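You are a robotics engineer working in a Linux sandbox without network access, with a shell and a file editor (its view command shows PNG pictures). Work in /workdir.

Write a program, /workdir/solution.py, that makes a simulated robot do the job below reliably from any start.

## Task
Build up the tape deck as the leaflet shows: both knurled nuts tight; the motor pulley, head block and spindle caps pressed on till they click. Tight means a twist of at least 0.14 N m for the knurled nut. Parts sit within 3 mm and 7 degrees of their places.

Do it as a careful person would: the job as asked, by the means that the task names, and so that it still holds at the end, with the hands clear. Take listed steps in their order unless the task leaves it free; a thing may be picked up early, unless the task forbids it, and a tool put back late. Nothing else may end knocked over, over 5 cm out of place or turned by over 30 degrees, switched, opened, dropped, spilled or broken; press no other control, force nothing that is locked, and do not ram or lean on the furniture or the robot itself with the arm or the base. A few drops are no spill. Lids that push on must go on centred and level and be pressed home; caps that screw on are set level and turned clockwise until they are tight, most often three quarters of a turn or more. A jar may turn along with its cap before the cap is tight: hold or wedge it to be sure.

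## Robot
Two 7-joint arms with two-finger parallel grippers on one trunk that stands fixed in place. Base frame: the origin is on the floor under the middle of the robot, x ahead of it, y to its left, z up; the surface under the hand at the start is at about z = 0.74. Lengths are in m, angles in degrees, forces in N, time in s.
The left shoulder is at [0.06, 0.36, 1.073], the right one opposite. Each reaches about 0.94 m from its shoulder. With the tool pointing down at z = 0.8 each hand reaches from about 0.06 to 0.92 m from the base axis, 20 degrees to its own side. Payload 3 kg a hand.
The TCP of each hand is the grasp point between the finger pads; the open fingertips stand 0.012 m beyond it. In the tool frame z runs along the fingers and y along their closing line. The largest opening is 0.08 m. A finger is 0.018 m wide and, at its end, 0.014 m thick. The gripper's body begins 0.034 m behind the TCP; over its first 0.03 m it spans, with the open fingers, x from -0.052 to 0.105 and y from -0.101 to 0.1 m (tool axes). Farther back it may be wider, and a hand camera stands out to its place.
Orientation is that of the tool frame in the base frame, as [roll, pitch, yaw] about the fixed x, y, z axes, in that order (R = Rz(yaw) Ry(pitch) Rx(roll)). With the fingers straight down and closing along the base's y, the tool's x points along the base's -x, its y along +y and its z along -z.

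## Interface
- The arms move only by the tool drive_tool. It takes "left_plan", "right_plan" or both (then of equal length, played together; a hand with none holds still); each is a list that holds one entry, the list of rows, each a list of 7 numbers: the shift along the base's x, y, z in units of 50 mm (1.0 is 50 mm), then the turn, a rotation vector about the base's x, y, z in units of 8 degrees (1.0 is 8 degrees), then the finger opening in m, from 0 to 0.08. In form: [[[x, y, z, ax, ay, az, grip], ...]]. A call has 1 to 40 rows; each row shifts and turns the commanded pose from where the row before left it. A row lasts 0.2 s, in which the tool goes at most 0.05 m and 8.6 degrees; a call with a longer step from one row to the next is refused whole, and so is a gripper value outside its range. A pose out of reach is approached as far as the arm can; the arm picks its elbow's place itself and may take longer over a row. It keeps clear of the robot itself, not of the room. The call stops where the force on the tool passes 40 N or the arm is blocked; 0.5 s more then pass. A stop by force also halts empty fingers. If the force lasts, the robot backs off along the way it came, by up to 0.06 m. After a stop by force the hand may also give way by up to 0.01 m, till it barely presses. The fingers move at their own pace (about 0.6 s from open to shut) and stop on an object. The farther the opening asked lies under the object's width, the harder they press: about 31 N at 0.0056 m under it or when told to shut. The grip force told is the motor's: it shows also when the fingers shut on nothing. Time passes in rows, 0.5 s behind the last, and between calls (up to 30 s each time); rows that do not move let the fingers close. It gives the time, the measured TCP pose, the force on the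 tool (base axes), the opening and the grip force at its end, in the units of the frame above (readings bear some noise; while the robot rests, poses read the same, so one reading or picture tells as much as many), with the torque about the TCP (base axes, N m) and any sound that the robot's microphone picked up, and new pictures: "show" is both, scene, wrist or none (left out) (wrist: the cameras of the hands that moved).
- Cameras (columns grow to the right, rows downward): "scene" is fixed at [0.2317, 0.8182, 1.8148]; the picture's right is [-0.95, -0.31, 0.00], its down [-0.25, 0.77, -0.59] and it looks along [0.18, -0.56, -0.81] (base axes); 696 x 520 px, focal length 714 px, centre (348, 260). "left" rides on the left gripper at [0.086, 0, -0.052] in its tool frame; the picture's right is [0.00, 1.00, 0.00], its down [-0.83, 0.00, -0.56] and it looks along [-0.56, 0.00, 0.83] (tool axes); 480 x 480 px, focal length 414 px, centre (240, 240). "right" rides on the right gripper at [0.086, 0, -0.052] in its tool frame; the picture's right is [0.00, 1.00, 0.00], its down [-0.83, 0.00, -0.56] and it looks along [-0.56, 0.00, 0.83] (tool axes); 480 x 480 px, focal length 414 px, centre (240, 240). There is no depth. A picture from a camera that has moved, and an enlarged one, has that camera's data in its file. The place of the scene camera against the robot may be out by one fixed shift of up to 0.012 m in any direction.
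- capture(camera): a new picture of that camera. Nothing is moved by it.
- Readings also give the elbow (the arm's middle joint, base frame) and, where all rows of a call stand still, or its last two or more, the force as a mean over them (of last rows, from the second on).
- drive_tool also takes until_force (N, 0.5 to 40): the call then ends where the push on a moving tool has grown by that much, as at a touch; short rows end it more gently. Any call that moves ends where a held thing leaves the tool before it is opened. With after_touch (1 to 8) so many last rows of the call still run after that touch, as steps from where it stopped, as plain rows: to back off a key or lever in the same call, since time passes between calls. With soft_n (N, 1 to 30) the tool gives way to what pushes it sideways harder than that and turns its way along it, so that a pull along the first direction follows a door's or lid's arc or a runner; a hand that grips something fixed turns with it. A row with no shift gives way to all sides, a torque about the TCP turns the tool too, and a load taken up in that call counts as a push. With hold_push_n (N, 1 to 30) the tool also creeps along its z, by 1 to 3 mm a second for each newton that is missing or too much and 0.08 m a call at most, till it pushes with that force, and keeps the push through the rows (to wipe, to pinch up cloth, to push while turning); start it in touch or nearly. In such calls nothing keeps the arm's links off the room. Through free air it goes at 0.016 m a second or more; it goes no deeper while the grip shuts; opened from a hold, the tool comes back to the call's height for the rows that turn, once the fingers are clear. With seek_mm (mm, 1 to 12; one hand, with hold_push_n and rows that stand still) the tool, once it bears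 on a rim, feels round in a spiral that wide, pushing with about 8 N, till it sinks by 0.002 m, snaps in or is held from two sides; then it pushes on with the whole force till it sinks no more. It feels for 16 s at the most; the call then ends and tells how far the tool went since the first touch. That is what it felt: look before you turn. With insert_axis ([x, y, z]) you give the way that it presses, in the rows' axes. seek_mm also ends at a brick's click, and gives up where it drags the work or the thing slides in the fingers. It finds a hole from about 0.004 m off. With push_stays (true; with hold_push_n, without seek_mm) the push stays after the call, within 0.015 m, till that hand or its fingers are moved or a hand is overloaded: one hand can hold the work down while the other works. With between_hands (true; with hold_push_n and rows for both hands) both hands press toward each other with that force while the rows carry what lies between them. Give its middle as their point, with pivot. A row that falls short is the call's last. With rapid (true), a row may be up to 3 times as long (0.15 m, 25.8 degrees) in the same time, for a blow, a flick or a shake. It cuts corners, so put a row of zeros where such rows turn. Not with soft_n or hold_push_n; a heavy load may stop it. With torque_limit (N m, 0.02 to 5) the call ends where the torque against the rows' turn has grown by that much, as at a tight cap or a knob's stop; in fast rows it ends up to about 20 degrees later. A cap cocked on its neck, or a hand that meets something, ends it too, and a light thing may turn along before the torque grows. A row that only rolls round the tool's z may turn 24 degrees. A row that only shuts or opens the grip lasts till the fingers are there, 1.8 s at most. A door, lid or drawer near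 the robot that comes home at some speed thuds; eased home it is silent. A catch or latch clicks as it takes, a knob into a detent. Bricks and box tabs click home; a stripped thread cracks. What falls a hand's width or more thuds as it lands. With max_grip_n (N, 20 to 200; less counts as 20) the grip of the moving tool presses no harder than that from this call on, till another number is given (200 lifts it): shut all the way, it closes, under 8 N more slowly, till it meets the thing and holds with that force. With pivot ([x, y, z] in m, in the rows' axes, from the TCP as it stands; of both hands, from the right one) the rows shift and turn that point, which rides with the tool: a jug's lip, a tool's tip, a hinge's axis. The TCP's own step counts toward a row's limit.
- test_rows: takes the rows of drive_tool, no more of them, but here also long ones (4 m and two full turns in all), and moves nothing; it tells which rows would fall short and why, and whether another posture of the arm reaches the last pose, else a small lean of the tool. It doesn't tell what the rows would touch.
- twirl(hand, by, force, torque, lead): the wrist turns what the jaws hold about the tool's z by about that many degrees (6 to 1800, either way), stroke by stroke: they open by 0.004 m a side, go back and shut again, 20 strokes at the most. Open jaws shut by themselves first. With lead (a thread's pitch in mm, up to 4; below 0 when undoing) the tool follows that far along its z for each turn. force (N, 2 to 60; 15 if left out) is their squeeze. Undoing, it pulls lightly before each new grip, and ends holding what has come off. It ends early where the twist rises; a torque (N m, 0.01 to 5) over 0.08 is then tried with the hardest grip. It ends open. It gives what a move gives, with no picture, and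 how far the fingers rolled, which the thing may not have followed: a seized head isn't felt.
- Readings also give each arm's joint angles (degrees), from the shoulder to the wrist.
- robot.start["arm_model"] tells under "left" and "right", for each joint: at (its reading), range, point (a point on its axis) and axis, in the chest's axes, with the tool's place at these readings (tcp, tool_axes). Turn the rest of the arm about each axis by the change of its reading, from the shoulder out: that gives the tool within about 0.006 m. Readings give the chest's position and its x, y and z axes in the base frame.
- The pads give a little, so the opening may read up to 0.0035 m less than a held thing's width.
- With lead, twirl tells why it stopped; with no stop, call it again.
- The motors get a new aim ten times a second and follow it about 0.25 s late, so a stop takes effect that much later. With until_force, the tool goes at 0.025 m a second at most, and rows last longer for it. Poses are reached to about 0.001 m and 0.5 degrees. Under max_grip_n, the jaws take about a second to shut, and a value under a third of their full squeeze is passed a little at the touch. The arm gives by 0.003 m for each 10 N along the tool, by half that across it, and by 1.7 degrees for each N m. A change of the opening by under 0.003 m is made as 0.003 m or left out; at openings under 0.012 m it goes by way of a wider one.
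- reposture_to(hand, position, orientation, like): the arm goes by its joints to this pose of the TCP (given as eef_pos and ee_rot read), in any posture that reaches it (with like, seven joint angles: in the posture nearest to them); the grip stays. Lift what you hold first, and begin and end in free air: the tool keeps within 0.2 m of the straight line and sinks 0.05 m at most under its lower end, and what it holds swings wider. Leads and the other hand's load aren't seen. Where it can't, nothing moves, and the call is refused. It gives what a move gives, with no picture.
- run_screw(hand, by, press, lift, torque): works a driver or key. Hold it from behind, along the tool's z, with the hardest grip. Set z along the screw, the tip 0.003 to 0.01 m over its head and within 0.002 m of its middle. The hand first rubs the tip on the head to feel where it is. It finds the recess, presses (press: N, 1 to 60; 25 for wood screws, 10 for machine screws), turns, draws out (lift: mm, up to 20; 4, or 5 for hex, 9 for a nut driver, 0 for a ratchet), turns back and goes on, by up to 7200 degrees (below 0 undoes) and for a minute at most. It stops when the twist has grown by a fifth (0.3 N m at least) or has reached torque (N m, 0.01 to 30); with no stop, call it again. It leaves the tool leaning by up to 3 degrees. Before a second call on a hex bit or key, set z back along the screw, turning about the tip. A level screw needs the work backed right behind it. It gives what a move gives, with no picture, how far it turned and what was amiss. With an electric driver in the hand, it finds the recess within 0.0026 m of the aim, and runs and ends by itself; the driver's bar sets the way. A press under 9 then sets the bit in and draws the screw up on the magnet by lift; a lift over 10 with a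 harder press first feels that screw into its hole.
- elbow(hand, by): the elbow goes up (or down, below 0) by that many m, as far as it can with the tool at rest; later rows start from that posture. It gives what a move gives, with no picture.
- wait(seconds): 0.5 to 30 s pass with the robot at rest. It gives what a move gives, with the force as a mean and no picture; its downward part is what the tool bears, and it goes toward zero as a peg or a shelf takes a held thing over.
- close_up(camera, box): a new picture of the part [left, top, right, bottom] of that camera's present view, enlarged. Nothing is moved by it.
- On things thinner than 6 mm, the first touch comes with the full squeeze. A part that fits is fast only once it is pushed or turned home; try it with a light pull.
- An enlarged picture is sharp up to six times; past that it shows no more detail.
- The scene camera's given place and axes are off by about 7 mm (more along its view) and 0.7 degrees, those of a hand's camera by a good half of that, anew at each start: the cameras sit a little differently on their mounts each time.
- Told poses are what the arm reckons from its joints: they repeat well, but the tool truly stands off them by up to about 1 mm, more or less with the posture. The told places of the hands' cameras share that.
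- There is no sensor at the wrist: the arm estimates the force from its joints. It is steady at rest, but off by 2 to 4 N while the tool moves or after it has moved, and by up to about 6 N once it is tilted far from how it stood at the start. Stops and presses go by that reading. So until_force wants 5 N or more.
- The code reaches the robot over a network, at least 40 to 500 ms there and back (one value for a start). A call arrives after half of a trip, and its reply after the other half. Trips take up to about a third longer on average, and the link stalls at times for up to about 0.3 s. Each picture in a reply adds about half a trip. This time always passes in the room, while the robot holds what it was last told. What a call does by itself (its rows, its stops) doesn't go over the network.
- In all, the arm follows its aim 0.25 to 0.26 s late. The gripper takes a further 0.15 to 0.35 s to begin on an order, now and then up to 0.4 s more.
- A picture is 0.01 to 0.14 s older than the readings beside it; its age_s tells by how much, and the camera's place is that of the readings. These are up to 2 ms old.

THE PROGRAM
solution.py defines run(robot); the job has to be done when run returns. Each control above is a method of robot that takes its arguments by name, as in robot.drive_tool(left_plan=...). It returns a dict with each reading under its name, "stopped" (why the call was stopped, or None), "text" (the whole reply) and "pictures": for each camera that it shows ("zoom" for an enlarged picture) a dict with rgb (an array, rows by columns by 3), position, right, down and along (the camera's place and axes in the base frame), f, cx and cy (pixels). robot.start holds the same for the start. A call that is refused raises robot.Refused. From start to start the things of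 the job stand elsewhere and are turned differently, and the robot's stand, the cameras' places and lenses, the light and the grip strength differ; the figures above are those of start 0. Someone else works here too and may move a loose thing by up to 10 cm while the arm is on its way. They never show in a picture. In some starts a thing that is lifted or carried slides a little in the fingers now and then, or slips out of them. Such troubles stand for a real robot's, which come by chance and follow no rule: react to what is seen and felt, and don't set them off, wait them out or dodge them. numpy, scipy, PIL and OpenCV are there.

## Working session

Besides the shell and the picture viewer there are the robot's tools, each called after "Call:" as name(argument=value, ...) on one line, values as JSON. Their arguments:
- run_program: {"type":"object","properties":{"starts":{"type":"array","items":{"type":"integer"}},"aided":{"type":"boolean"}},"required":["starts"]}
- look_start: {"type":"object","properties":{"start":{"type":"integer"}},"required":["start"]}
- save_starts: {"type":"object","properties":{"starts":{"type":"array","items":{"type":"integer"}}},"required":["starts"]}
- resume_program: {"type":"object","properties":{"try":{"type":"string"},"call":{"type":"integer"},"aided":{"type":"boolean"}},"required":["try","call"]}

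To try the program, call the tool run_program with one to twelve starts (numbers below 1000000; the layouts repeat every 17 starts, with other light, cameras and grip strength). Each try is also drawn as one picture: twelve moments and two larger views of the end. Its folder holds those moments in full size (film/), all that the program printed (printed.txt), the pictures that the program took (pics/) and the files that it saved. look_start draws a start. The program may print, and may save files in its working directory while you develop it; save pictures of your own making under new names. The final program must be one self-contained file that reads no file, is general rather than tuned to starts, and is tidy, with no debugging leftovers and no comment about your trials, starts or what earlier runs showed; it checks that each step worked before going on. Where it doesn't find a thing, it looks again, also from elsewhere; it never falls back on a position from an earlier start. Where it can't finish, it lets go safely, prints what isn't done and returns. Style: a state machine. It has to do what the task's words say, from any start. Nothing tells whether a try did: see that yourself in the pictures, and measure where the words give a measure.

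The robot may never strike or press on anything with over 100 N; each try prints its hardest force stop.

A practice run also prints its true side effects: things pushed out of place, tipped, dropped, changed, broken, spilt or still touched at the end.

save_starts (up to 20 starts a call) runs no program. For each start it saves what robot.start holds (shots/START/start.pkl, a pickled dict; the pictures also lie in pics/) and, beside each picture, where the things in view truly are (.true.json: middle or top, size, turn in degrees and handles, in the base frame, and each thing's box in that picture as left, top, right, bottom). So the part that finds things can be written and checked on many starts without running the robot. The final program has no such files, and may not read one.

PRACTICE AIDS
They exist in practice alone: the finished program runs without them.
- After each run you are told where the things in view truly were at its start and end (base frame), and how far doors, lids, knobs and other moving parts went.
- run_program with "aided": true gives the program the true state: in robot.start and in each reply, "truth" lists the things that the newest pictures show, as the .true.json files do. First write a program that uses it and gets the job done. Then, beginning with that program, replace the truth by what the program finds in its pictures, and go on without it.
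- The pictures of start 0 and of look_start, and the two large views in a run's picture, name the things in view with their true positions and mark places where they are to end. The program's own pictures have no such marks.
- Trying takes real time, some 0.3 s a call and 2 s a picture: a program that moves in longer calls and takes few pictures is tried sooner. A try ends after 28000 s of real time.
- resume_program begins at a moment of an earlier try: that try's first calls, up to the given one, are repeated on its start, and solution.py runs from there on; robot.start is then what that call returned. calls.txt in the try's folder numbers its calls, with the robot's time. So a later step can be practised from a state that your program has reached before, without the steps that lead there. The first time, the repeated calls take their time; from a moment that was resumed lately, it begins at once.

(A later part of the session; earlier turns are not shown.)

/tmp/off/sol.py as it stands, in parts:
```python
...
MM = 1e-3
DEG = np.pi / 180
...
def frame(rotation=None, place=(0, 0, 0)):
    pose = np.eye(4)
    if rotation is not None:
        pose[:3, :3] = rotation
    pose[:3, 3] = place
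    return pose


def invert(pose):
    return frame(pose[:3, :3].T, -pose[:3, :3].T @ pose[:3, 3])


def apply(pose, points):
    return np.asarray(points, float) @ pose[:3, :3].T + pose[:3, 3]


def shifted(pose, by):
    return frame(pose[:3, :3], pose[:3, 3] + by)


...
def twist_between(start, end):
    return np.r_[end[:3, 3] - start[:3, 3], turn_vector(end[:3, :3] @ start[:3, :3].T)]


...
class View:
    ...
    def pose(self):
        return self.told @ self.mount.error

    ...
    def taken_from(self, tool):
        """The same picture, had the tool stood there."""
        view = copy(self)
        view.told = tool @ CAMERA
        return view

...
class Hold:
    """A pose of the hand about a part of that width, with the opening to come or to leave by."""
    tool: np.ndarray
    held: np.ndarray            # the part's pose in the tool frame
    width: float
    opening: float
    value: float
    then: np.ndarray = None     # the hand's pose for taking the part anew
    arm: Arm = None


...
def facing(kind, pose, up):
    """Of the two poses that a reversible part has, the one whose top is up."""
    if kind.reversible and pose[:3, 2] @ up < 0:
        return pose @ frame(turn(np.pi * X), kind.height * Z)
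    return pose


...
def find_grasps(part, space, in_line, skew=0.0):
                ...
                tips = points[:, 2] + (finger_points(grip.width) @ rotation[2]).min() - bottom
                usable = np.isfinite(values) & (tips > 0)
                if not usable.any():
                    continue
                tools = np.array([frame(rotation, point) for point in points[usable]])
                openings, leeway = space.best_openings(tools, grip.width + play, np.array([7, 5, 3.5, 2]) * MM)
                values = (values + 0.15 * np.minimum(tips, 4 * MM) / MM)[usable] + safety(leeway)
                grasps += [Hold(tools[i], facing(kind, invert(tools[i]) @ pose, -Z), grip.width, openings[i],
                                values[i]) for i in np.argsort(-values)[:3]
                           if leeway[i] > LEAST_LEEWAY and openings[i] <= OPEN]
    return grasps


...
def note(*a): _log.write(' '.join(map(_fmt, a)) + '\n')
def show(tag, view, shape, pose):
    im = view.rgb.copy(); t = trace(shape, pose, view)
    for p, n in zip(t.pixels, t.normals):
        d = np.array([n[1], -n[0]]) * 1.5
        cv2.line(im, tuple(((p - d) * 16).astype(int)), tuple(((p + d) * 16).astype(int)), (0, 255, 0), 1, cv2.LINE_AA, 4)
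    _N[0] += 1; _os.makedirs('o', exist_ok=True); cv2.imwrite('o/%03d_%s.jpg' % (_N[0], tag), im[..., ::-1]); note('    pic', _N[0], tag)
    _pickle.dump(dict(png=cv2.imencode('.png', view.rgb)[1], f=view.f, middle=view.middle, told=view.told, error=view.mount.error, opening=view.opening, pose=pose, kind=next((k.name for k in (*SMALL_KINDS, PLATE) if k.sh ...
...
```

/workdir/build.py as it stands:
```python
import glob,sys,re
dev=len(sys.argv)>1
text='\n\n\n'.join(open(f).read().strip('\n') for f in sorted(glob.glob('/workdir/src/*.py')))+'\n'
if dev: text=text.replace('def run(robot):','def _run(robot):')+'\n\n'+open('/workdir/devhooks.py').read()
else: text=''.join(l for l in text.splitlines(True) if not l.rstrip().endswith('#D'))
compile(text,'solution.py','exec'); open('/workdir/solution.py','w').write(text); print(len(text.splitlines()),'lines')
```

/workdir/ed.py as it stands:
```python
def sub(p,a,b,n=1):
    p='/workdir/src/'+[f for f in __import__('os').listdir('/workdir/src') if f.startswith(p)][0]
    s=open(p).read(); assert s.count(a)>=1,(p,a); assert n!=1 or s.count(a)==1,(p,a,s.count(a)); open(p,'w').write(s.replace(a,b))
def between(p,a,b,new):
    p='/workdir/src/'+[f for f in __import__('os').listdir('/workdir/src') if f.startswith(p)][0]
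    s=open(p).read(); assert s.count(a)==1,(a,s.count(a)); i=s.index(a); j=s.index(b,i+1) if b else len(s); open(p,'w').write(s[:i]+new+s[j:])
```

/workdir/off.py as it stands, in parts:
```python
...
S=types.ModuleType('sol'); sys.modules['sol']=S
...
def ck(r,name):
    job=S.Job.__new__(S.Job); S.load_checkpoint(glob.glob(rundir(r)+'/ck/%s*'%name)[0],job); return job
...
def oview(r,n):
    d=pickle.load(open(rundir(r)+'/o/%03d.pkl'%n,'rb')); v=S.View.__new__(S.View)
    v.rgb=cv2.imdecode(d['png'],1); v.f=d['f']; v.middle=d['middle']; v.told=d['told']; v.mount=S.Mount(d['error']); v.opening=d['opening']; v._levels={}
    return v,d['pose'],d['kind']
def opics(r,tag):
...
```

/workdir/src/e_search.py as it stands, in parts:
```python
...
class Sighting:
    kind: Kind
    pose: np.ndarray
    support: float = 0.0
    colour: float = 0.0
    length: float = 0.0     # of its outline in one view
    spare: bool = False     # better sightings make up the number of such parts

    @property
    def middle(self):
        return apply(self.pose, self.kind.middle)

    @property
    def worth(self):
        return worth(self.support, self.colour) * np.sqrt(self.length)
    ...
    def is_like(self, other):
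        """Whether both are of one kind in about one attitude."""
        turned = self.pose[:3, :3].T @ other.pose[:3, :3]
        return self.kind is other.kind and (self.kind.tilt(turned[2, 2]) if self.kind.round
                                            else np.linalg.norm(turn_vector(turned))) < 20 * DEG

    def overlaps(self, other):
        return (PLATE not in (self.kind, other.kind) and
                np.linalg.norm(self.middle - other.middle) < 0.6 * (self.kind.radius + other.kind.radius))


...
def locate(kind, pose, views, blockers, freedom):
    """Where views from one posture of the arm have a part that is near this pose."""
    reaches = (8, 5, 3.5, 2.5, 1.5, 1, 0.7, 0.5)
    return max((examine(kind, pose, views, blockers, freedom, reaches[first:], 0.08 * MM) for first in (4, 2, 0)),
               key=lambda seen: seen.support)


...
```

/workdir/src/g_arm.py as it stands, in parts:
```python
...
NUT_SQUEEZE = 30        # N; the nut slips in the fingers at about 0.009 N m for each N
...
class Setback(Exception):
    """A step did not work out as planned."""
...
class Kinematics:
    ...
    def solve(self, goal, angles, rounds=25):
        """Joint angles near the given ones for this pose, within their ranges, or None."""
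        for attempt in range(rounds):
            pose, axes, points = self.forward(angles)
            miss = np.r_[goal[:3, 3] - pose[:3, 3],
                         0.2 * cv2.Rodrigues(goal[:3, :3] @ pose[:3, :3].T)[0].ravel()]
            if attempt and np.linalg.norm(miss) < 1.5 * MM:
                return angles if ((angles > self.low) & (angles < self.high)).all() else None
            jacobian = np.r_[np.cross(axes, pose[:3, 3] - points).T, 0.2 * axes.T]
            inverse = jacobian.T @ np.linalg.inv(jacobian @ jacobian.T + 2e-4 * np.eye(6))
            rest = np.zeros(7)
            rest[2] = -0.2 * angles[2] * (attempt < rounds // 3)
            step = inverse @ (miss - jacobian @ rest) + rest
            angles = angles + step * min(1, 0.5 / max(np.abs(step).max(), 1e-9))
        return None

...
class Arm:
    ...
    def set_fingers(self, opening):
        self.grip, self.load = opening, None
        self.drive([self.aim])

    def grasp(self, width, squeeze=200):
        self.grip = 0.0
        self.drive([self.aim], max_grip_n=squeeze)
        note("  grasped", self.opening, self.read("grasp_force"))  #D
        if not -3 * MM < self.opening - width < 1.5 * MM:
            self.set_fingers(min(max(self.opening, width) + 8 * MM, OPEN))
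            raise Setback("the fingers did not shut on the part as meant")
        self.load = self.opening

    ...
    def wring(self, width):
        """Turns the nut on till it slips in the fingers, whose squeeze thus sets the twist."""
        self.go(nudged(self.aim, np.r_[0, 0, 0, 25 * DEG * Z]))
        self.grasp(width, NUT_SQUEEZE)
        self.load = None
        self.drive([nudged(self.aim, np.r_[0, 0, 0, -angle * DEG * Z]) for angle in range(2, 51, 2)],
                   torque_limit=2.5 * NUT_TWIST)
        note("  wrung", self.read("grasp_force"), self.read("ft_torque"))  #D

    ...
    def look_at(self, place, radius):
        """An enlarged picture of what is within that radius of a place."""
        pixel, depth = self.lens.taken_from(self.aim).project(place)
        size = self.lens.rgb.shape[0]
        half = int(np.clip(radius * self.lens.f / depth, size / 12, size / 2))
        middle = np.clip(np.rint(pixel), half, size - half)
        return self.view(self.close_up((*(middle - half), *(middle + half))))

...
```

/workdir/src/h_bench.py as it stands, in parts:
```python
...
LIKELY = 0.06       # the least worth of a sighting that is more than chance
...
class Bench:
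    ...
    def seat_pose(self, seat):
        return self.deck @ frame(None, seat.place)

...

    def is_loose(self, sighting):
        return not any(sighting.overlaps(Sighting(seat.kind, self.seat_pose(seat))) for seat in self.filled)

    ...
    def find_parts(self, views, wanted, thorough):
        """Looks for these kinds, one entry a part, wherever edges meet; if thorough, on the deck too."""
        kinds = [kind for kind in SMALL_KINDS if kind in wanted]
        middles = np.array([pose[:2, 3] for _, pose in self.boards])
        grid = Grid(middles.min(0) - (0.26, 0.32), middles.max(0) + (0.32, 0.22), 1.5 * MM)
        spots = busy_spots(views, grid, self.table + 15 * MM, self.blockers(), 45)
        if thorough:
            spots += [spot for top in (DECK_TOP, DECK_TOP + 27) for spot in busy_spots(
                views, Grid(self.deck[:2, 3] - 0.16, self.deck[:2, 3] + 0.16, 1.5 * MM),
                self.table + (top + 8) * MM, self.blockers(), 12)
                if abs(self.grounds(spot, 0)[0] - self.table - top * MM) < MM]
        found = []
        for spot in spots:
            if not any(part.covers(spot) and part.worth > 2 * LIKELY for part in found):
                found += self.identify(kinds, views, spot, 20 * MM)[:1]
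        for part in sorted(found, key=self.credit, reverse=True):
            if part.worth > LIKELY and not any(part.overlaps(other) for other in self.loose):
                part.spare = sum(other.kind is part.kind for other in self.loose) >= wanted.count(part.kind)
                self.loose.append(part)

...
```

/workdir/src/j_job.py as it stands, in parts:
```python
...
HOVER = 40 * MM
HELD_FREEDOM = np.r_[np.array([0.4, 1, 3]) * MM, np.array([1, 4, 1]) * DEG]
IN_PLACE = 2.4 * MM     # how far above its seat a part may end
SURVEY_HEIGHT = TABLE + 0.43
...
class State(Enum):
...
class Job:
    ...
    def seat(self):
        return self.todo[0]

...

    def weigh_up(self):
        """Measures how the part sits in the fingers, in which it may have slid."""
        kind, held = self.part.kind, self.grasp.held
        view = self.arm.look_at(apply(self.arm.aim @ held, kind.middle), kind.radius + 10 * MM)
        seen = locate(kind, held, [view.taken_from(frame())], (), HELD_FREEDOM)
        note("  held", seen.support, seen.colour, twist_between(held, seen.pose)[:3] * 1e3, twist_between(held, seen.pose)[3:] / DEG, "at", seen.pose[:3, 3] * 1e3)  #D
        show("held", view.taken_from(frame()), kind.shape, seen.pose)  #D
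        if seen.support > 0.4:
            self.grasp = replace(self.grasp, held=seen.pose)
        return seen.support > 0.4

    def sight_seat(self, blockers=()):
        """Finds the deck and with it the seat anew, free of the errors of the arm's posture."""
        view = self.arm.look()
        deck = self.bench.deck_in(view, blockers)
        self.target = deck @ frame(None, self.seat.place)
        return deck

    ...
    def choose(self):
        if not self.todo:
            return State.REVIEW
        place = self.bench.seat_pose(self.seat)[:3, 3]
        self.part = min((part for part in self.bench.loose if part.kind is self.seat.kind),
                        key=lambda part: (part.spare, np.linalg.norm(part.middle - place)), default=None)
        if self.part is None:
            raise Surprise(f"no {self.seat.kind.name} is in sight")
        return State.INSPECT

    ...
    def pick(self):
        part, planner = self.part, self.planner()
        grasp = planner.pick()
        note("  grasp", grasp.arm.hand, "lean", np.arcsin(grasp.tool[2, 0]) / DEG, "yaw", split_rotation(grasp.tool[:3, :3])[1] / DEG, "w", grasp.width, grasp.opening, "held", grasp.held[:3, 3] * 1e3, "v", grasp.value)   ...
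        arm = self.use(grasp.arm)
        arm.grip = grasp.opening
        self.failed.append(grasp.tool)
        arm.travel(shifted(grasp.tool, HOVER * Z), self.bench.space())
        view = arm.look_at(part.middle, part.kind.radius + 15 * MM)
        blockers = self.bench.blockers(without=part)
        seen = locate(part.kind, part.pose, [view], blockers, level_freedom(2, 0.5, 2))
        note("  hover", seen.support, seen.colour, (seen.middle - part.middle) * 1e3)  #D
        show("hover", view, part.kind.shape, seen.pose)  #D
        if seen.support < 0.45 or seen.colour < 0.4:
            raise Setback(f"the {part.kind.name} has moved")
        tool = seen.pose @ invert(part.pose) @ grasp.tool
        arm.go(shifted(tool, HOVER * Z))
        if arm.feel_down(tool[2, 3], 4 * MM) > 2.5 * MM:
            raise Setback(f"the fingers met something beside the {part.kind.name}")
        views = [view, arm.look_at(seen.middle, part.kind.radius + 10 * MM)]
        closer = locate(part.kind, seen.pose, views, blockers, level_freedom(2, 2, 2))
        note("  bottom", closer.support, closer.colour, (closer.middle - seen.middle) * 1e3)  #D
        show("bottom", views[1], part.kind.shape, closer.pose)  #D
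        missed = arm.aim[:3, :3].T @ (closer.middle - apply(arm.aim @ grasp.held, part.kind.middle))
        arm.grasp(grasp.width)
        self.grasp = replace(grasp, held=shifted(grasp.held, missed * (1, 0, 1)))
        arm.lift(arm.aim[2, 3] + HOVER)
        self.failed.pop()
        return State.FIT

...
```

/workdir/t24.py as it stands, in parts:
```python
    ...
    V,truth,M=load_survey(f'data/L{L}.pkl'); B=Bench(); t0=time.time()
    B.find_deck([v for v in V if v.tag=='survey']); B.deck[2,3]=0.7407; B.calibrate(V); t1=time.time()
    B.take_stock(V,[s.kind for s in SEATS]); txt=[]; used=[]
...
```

```bash
cd /workdir; export OMP_NUM_THREADS=1; sed -i 's/B.calibrate(V);/B.calibrate(V,list(M.values()));/' t24.py; (python t24.py 0 1 2 3 4 5 6 7 8 > a.txt 2>&1 & python t24.py 9 10 11 12 13 14 15 16 > b.txt 2>&1; wait); cat a.txt b.txt | cut -c1-260
```

```text
0 fly:315 idl:314 ree:327 gui:184 ree:349 gui:172 hea:393 pin:183 mot:126 spi:129 spi:193 hea:111 knu:132 knu:140 | ree:108S ree:73S hea:99S hea:88S knu:63S t 3 19
1 fly:321 idl:339 ree:360 gui:186 ree:383 gui:137 hea:487 pin:212 mot:129 spi:193 spi:189 hea:207 knu:137 knu:102 | ree:118S idl:117S knu:63S t 3 21
2 fly:336 idl:377 ree:352 gui:205 ree:353 gui:201 hea:483 pin:171 mot:164 spi:179 spi:175 hea:244 knu:144 knu:164 | ree:90S ree:60S knu:79S knu:72S hea:81S t 4 27
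3 fly:250 idl:333 ree:368 gui:139 ree:346 gui:200 hea:416 pin:194 mot:133 spi:105 spi:176 hea:202 knu:159 knu:120 |  t 5 28
4 fly:188 idl:270 ree:350 gui:168 ree:353 gui:113 hea:450(!hea d5 a0) pin:188 mot:82 spi:82 spi:95 hea:152 knu:141 knu:211 | gui:78S t 4 23
5 fly:325 idl:337 ree:372 gui:197 ree:398 gui:191 hea:456 pin:172 mot:126 spi:193 spi:189 hea:219 knu:141 knu:135 | knu:79S knu:76S gui:74S hea:77S t 4 26
6 fly:274 idl:377 ree:351 gui:205 ree:381 gui:204 hea:485 pin:176 mot:108 spi:194 spi:194 hea:159 knu:141 knu:131 | ree:72S hea:99S gui:78S knu:63S t 4 28
7 fly:264 idl:285 ree:350 gui:185 ree:353 gui:209 hea:424 pin:163 mot:97 spi:171 spi:178 hea:136 knu:122 knu:143 | ree:116S ree:113S hea:86S gui:62S gui:61S t 5 32
8 fly:383 idl:293 ree:356 gui:210 ree:371 gui:224 hea:458 pin:195 mot:157 spi:183 spi:191 hea:159 knu:128 knu:122 | hea:115S gui:81S gui:65S t 5 34
9 fly:263 idl:329 ree:380 gui:183 ree:344 gui:182 hea:440 pin:126 mot:110 spi:117 spi:190 hea:198 knu:141 knu:125 | ree:66S hea:107S knu:79S t 3 18
10 fly:288 idl:268 ree:349 gui:161 ree:319 gui:184 hea:473 pin:178 mot:102 spi:110 spi:130 hea:203 knu:122 knu:136 | hea:96S ree:84S t 3 19
11 fly:291 idl:312 ree:303 gui:162 ree:355 gui:179 hea:376 pin:178 mot:84 spi:164 spi:162 hea:134(!hea d1 a179) knu:131 knu:132 | idl:99S t 4 24
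12 fly:336 idl:273 ree:346 gui:159 ree:330 gui:180 hea:487 pin:194 mot:118 spi:139 spi:146 hea:225 knu:137 knu:111 | ree:110S hea:65S gui:84S gui:90S knu:62S t 5 32
13 fly:284 idl:332 ree:331 gui:190 ree:354 gui:161 hea:458 pin:201 mot:108 spi:160 spi:159 hea:185 knu:136 knu:143 | hea:99S ree:88S knu:73S t 4 27
14 fly:284 idl:283 ree:363 gui:209 ree:331 gui:181 hea:406 pin:193 mot:149 spi:186 spi:194 hea:210 knu:136 knu:153 | ree:103S hea:107S hea:99S gui:69S knu:65S pin:61S t 4 29
15 fly:278 idl:350 ree:358 gui:186 ree:342 gui:149 hea:446 pin:140 mot:114 spi:168 spi:167 hea:217 knu:130 knu:119 |  t 4 30
16 fly:304 idl:255 ree:360 gui:182 ree:322 gui:99 hea:473 pin:188 mot:112 spi:169 spi:110 hea:210 knu:124 knu:143 | ree:97S hea:97S hea:110S ree:89S t 5 29
```

```bash
cd /workdir; python - <<'E'
from ed import *
sub('h','''            if part.worth > LIKELY and not any(part.overlaps(other) for other in self.loose):
                part.spare = sum(other.kind is part.kind for other in self.loose) >= wanted.count(part.kind)
''','''            if part.worth > LIKELY / 2 and not any(part.overlaps(other) for other in self.loose):
                part.spare = (part.worth < LIKELY
                              or sum(other.kind is part.kind for other in self.loose) >= wanted.count(part.kind))
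''')
sub('e','''    spare: bool = False     # better sightings make up the number of such parts''','''    spare: bool = False     # it is faint, or better sightings make up the number of such parts''')
sub('j','''key=lambda part: (part.spare, np.linalg.norm(part.middle - place)), default=None)''','''key=lambda part: (part.spare, part.spare or np.linalg.norm(part.middle - place)),
                        default=None)''')
# in-hand fit
sub('j','''HELD_FREEDOM = np.r_[np.array([0.4, 1, 3]) * MM, np.array([1, 4, 1]) * DEG]
''','''SLID = np.r_[np.array([0.4, 1, 3]) * MM, np.array([1, 0.1, 1]) * DEG]     # how a held part may have moved
SWUNG = np.r_[np.array([3, 1, 3]) * MM, np.array([1, 10, 1]) * DEG]
''')
between('j','    def weigh_up(','    def sight_seat(','''    def weigh_up(self):
        """Measures how the part sits in the fingers, in which it may have slid or swung."""
        kind, held = self.part.kind, self.grasp.held
        view = self.arm.look_at(apply(self.arm.aim @ held, kind.middle), kind.radius + 12 * MM)
        slid, swung = (locate(kind, held, [view.taken_from(frame())], (), freedom) for freedom in (SLID, SWUNG))
        seen = swung if swung.support > slid.support + 0.12 else slid
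        note("  held", seen.support, seen.colour, twist_between(held, seen.pose)[:3] * 1e3, twist_between(held, seen.pose)[3:] / DEG, "at", seen.pose[:3, 3] * 1e3, "slid", slid.support, "swung", swung.support, twist_between(held, swung.pose)[[0, 2]] * 1e3, twist_between(held, swung.pose)[4] / DEG)  #D
        show("held", view.taken_from(frame()), kind.shape, seen.pose)  #D
        if seen.sure:
            self.grasp = replace(self.grasp, held=seen.pose)

''')
sub('j','''        if seen.support < 0.45 or seen.colour < 0.4:
            raise Setback(f"the {part.kind.name} has moved")
        tool = seen.pose @ invert(part.pose) @ grasp.tool
''','''        if not seen.sure:
            raise Setback(f"the {part.kind.name} has moved")
        if self.bench.is_on(seen, self.seat):
            self.placing = grasp
            return State.CHECK
        tool = seen.pose @ invert(part.pose) @ grasp.tool
''')
sub('j','''        missed = arm.aim[:3, :3].T @ (closer.middle - apply(arm.aim @ grasp.held, part.kind.middle))
        arm.grasp(grasp.width)
        self.grasp = replace(grasp, held=shifted(grasp.held, missed * (1, 0, 1)))
''','''        lying = invert(arm.aim) @ closer.pose
        arm.grasp(grasp.width, grasp.play)
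        held = facing(part.kind, lying, -Z) if arm.opening > grasp.width + 1.5 * MM else grasp.held
        missed = apply(lying, part.kind.middle) * (1, 0, 1) - apply(held, part.kind.middle)
        missed[1] += apply(grasp.held, part.kind.middle)[1]
        self.grasp = replace(grasp, held=shifted(held, missed), width=max(grasp.width, arm.opening))
''')
sub('j','''        if seen.support < 0.45 or seen.colour < 0.4:
            self.placing''','''        if not seen.sure:
            self.placing''')
sub('h','''    def is_loose(self, sighting):''','''    def is_on(self, part, seat):
        """Whether a part is on the pins of its seat."""
        x, y, z = apply(invert(self.seat_pose(seat)), part.middle) - part.kind.middle
        return np.hypot(x, y) < 3 * MM and z < seat.rise - 2 * MM and part.is_like(
            Sighting(seat.kind, self.seat_pose(seat)))

    def is_loose(self, sighting):''')
sub('i','''    value: float
    then:''','''    value: float
    play: float = 0.0           # by how much the part is wider, should it not swing into line
    then:''')
sub('i','''values[i]) for i in np.argsort(-values)[:3]''','''values[i], play) for i in np.argsort(-values)[:3]''')
sub('g','''    def grasp(self, width, squeeze=200):''','''    def grasp(self, width, play=0.0, squeeze=200):''')
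sub('g','''< 1.5 * MM:
            self.set_fingers(min(max''','''< 1.5 * MM + play:
            self.set_fingers(min(max''')
sub('g','self.grasp(width, NUT_SQUEEZE)','self.grasp(width, squeeze=NUT_SQUEEZE)')
E
grep -n "radius" src/j_job.py src/g_arm.py | grep NUT
cat > u10.py <<'E'
from off import *
K={k.name:k for k in (*S.SMALL_KINDS,S.PLATE)}
for r in sorted(glob.glob('runs/022*')):
  r=os.path.basename(r); seen=set()
  for n,st,call in opics(r,'held'):
    if st in seen: continue
    seen.add(st)
    job=ck(r,'%04d_FIT'%call); v,pose,kind=oview(r,n); k=K[kind]; held=job.grasp.held
    a,b=(S.locate(k,held,[v],(),f) for f in (S.SLID,S.SWUNG))
    print(r[-2:],kind[:8].ljust(8),'slid %.2f %.2f'%(a.support,a.colour),np.round(S.twist_between(held,a.pose)[:3]*1e3,1),'swung %.2f'%b.support,np.round(S.twist_between(held,b.pose)[[0,2]]*1e3,1),'%.1f'%(S.twist_between(held,b.pose)[4]/S.DEG))
E
python u10.py | sort -k2,2 -s
```

```text
src/j_job.py:322:        arm, tool, opening = self.arm, self.over_seat(1.5 * MM), 2 * NUT.radius + 12 * MM
src/j_job.py:329:        arm.wring(2 * NUT.radius)
36 flywheel slid 0.75 0.95 [0.4 0.  0.3] swung 0.75 [0.7 0.1] 0.4
43 flywheel slid 0.76 0.94 [ 0.1 -0.3  0.4] swung 0.77 [0.4 0.4] 0.5
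46 flywheel slid 0.73 0.94 [-0.1  0.3  0.2] swung 0.74 [-0.   0.3] 0.4
49 flywheel slid 0.70 0.94 [0.1 0.7 5.6] swung 0.71 [0.5 5.5] 0.8
36 guide ro slid 0.90 0.70 [ 0.1  0.  -0.6] swung 0.90 [ 0.2 -0.7] 0.1
36 guide ro slid 0.89 0.84 [-0.   0.1 -0.3] swung 0.89 [-0.  -0.3] 0.1
43 guide ro slid 0.86 0.46 [ 0.2 -0.2  0.2] swung 0.88 [0.6 0. ] 0.7
43 guide ro slid 0.80 0.65 [ 0.   0.4 -0.1] swung 0.81 [ 0.1 -0.2] -0.5
49 guide ro slid 0.80 0.74 [ 0.1  0.4 -1.1] swung 0.81 [ 0.2 -1.3] -0.6
49 guide ro slid 0.84 0.69 [ 0.   0.6 -0.9] swung 0.84 [-0.1 -0.9] -0.3
36 head pla slid 0.83 0.97 [0.  0.2 0.2] swung 0.84 [ 0.2 -0. ] -0.4
36 head blo slid 0.91 0.87 [-0.1  0.2  0.3] swung 0.90 [-0.2  0.4] -0.1
43 head pla slid 0.87 0.95 [ 0.1 -0.4  0.2] swung 0.87 [0.1 0.1] -0.1
43 head blo slid 0.93 0.87 [ 0.1 -0.5  0.4] swung 0.93 [0.  0.4] -0.6
46 head pla slid 0.85 0.92 [-0.1  0.4 -0.1] swung 0.85 [-0.2 -0.1] 0.1
49 head pla slid 0.81 0.88 [ 0.2 -0.1 -0.2] swung 0.81 [ 0.3 -0.2] 0.0
49 head blo slid 0.90 0.81 [-0.1 -0.   0.3] swung 0.90 [-0.1  0.3] 0.1
36 idler wh slid 0.87 1.00 [-0.1  0.1  0.4] swung 0.87 [-0.1  0.6] 0.6
43 idler wh slid 0.86 1.00 [ 0.1  0.4 -0. ] swung 0.86 [0.2 0.1] 0.7
46 idler wh slid 0.85 0.99 [-0.5  0.2 -0.4] swung 0.86 [-0.9  0.1] 0.4
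49 idler wh slid 0.86 1.00 [-0.1  0.7  0.4] swung 0.88 [0.  0.5] 0.7
36 knurled  slid 0.85 0.95 [ 0.1  0.  -0.1] swung 0.85 [ 0.3 -0.3] -0.2
36 knurled  slid 0.86 0.98 [ 0.1  0.2 -0.2] swung 0.87 [ 0.1 -0.2] -0.3
43 knurled  slid 0.86 0.96 [ 0.1 -0.4 -0.1] swung 0.86 [ 0.4 -0.2] -0.1
43 knurled  slid 0.84 0.98 [ 0.2 -0.4 -0.1] swung 0.86 [ 0.3 -0.2] -0.6
46 knurled  slid 0.86 1.00 [-0.   0.3 -0.2] swung 0.86 [-0.1 -0.2] -0.1
49 knurled  slid 0.82 1.00 [ 0.1 -0.1 -0.1] swung 0.82 [ 0.3 -0.2] -0.1
49 knurled  slid 0.83 1.00 [ 0.2 -0.2 -0.2] swung 0.84 [ 0.4 -0.5] -0.3
36 motor pu slid 0.86 1.00 [-0.  -0.1  0. ] swung 0.87 [ 0.1 -0.1] -0.3
43 motor pu slid 0.84 1.00 [-0.1 -0.4 -0. ] swung 0.84 [ 0.1 -0.3] -0.7
46 motor pu slid 0.83 1.00 [0.  0.4 0. ] swung 0.82 [-0.2  0.3] 0.7
49 motor pu slid 0.84 1.00 [-0.1  0.4  0.1] swung 0.84 [-0.3  0.2] -0.0
36 pinch ro slid 0.84 0.99 [0.1 0.2 0.2] swung 0.84 [0.2 0.1] -0.3
43 pinch ro slid 0.75 0.98 [-0.  -0.3  0.2] swung 0.75 [-0.2  0.3] -0.3
49 pinch ro slid 0.75 0.99 [-0.  -0.1  0.1] swung 0.75 [-0.2  0.2] -0.1
36 reel tab slid 0.84 0.94 [-0.2  0.1 -0.1] swung 0.84 [-0.3 -0.1] -0.3
36 reel tab slid 0.83 0.92 [-0.2  0.  -0. ] swung 0.83 [-0.3 -0. ] -0.3
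43 reel tab slid 0.82 0.84 [ 0.  -0.5  0.2] swung 0.81 [0.  0.1] -0.1
43 reel tab slid 0.82 0.85 [-0.   0.6 -0.2] swung 0.81 [-0.1 -0.3] -0.5
43 reel tab slid 0.69 0.85 [-0.2 -0.   0.1] swung 0.80 [0.  1.1] 2.9
43 reel tab slid 0.70 0.99 [-0.3 -0.1  0.2] swung 0.83 [-0.1  1.1] 2.6
43 reel tab slid 0.82 0.90 [-0.1 -0.2 -0.1] swung 0.82 [-0.2 -0.1] -0.2
49 reel tab slid 0.80 0.86 [-0.3  0.7  0. ] swung 0.80 [-0.4  0.1] -0.1
49 reel tab slid 0.79 0.85 [0.1 0.8 0.2] swung 0.79 [-0.   0.1] -0.4
36 spindle  slid 0.90 0.96 [-0.2 -0.  -0.6] swung 0.90 [-0.6 -0.3] 0.1
36 spindle  slid 0.93 0.99 [-0.2  0.  -0.8] swung 0.93 [-0.7 -0.5] 0.1
43 spindle  slid 0.91 0.95 [-0.2 -0.3 -0.8] swung 0.91 [-0.7 -0.5] -0.2
43 spindle  slid 0.86 0.97 [-0.2  0.5 -1.1] swung 0.86 [-0.8 -0.7] 0.1
49 spindle  slid 0.83 0.98 [-0.4  0.6 -0.7] swung 0.85 [-1.2 -0.2] -0.0
49 spindle  slid 0.86 0.99 [-0.2  0.6 -1. ] swung 0.87 [-0.8 -0.7] -0.3
```

```bash
cd /workdir; sed -i 's/slid.support + 0.12/slid.support + 0.04/' src/j_job.py; python build.py dev; (while true; do free -m | sed -n 2p; sleep 60; done > /tmp/mem.log 2>&1 &)
```

```text
2417 lines
```

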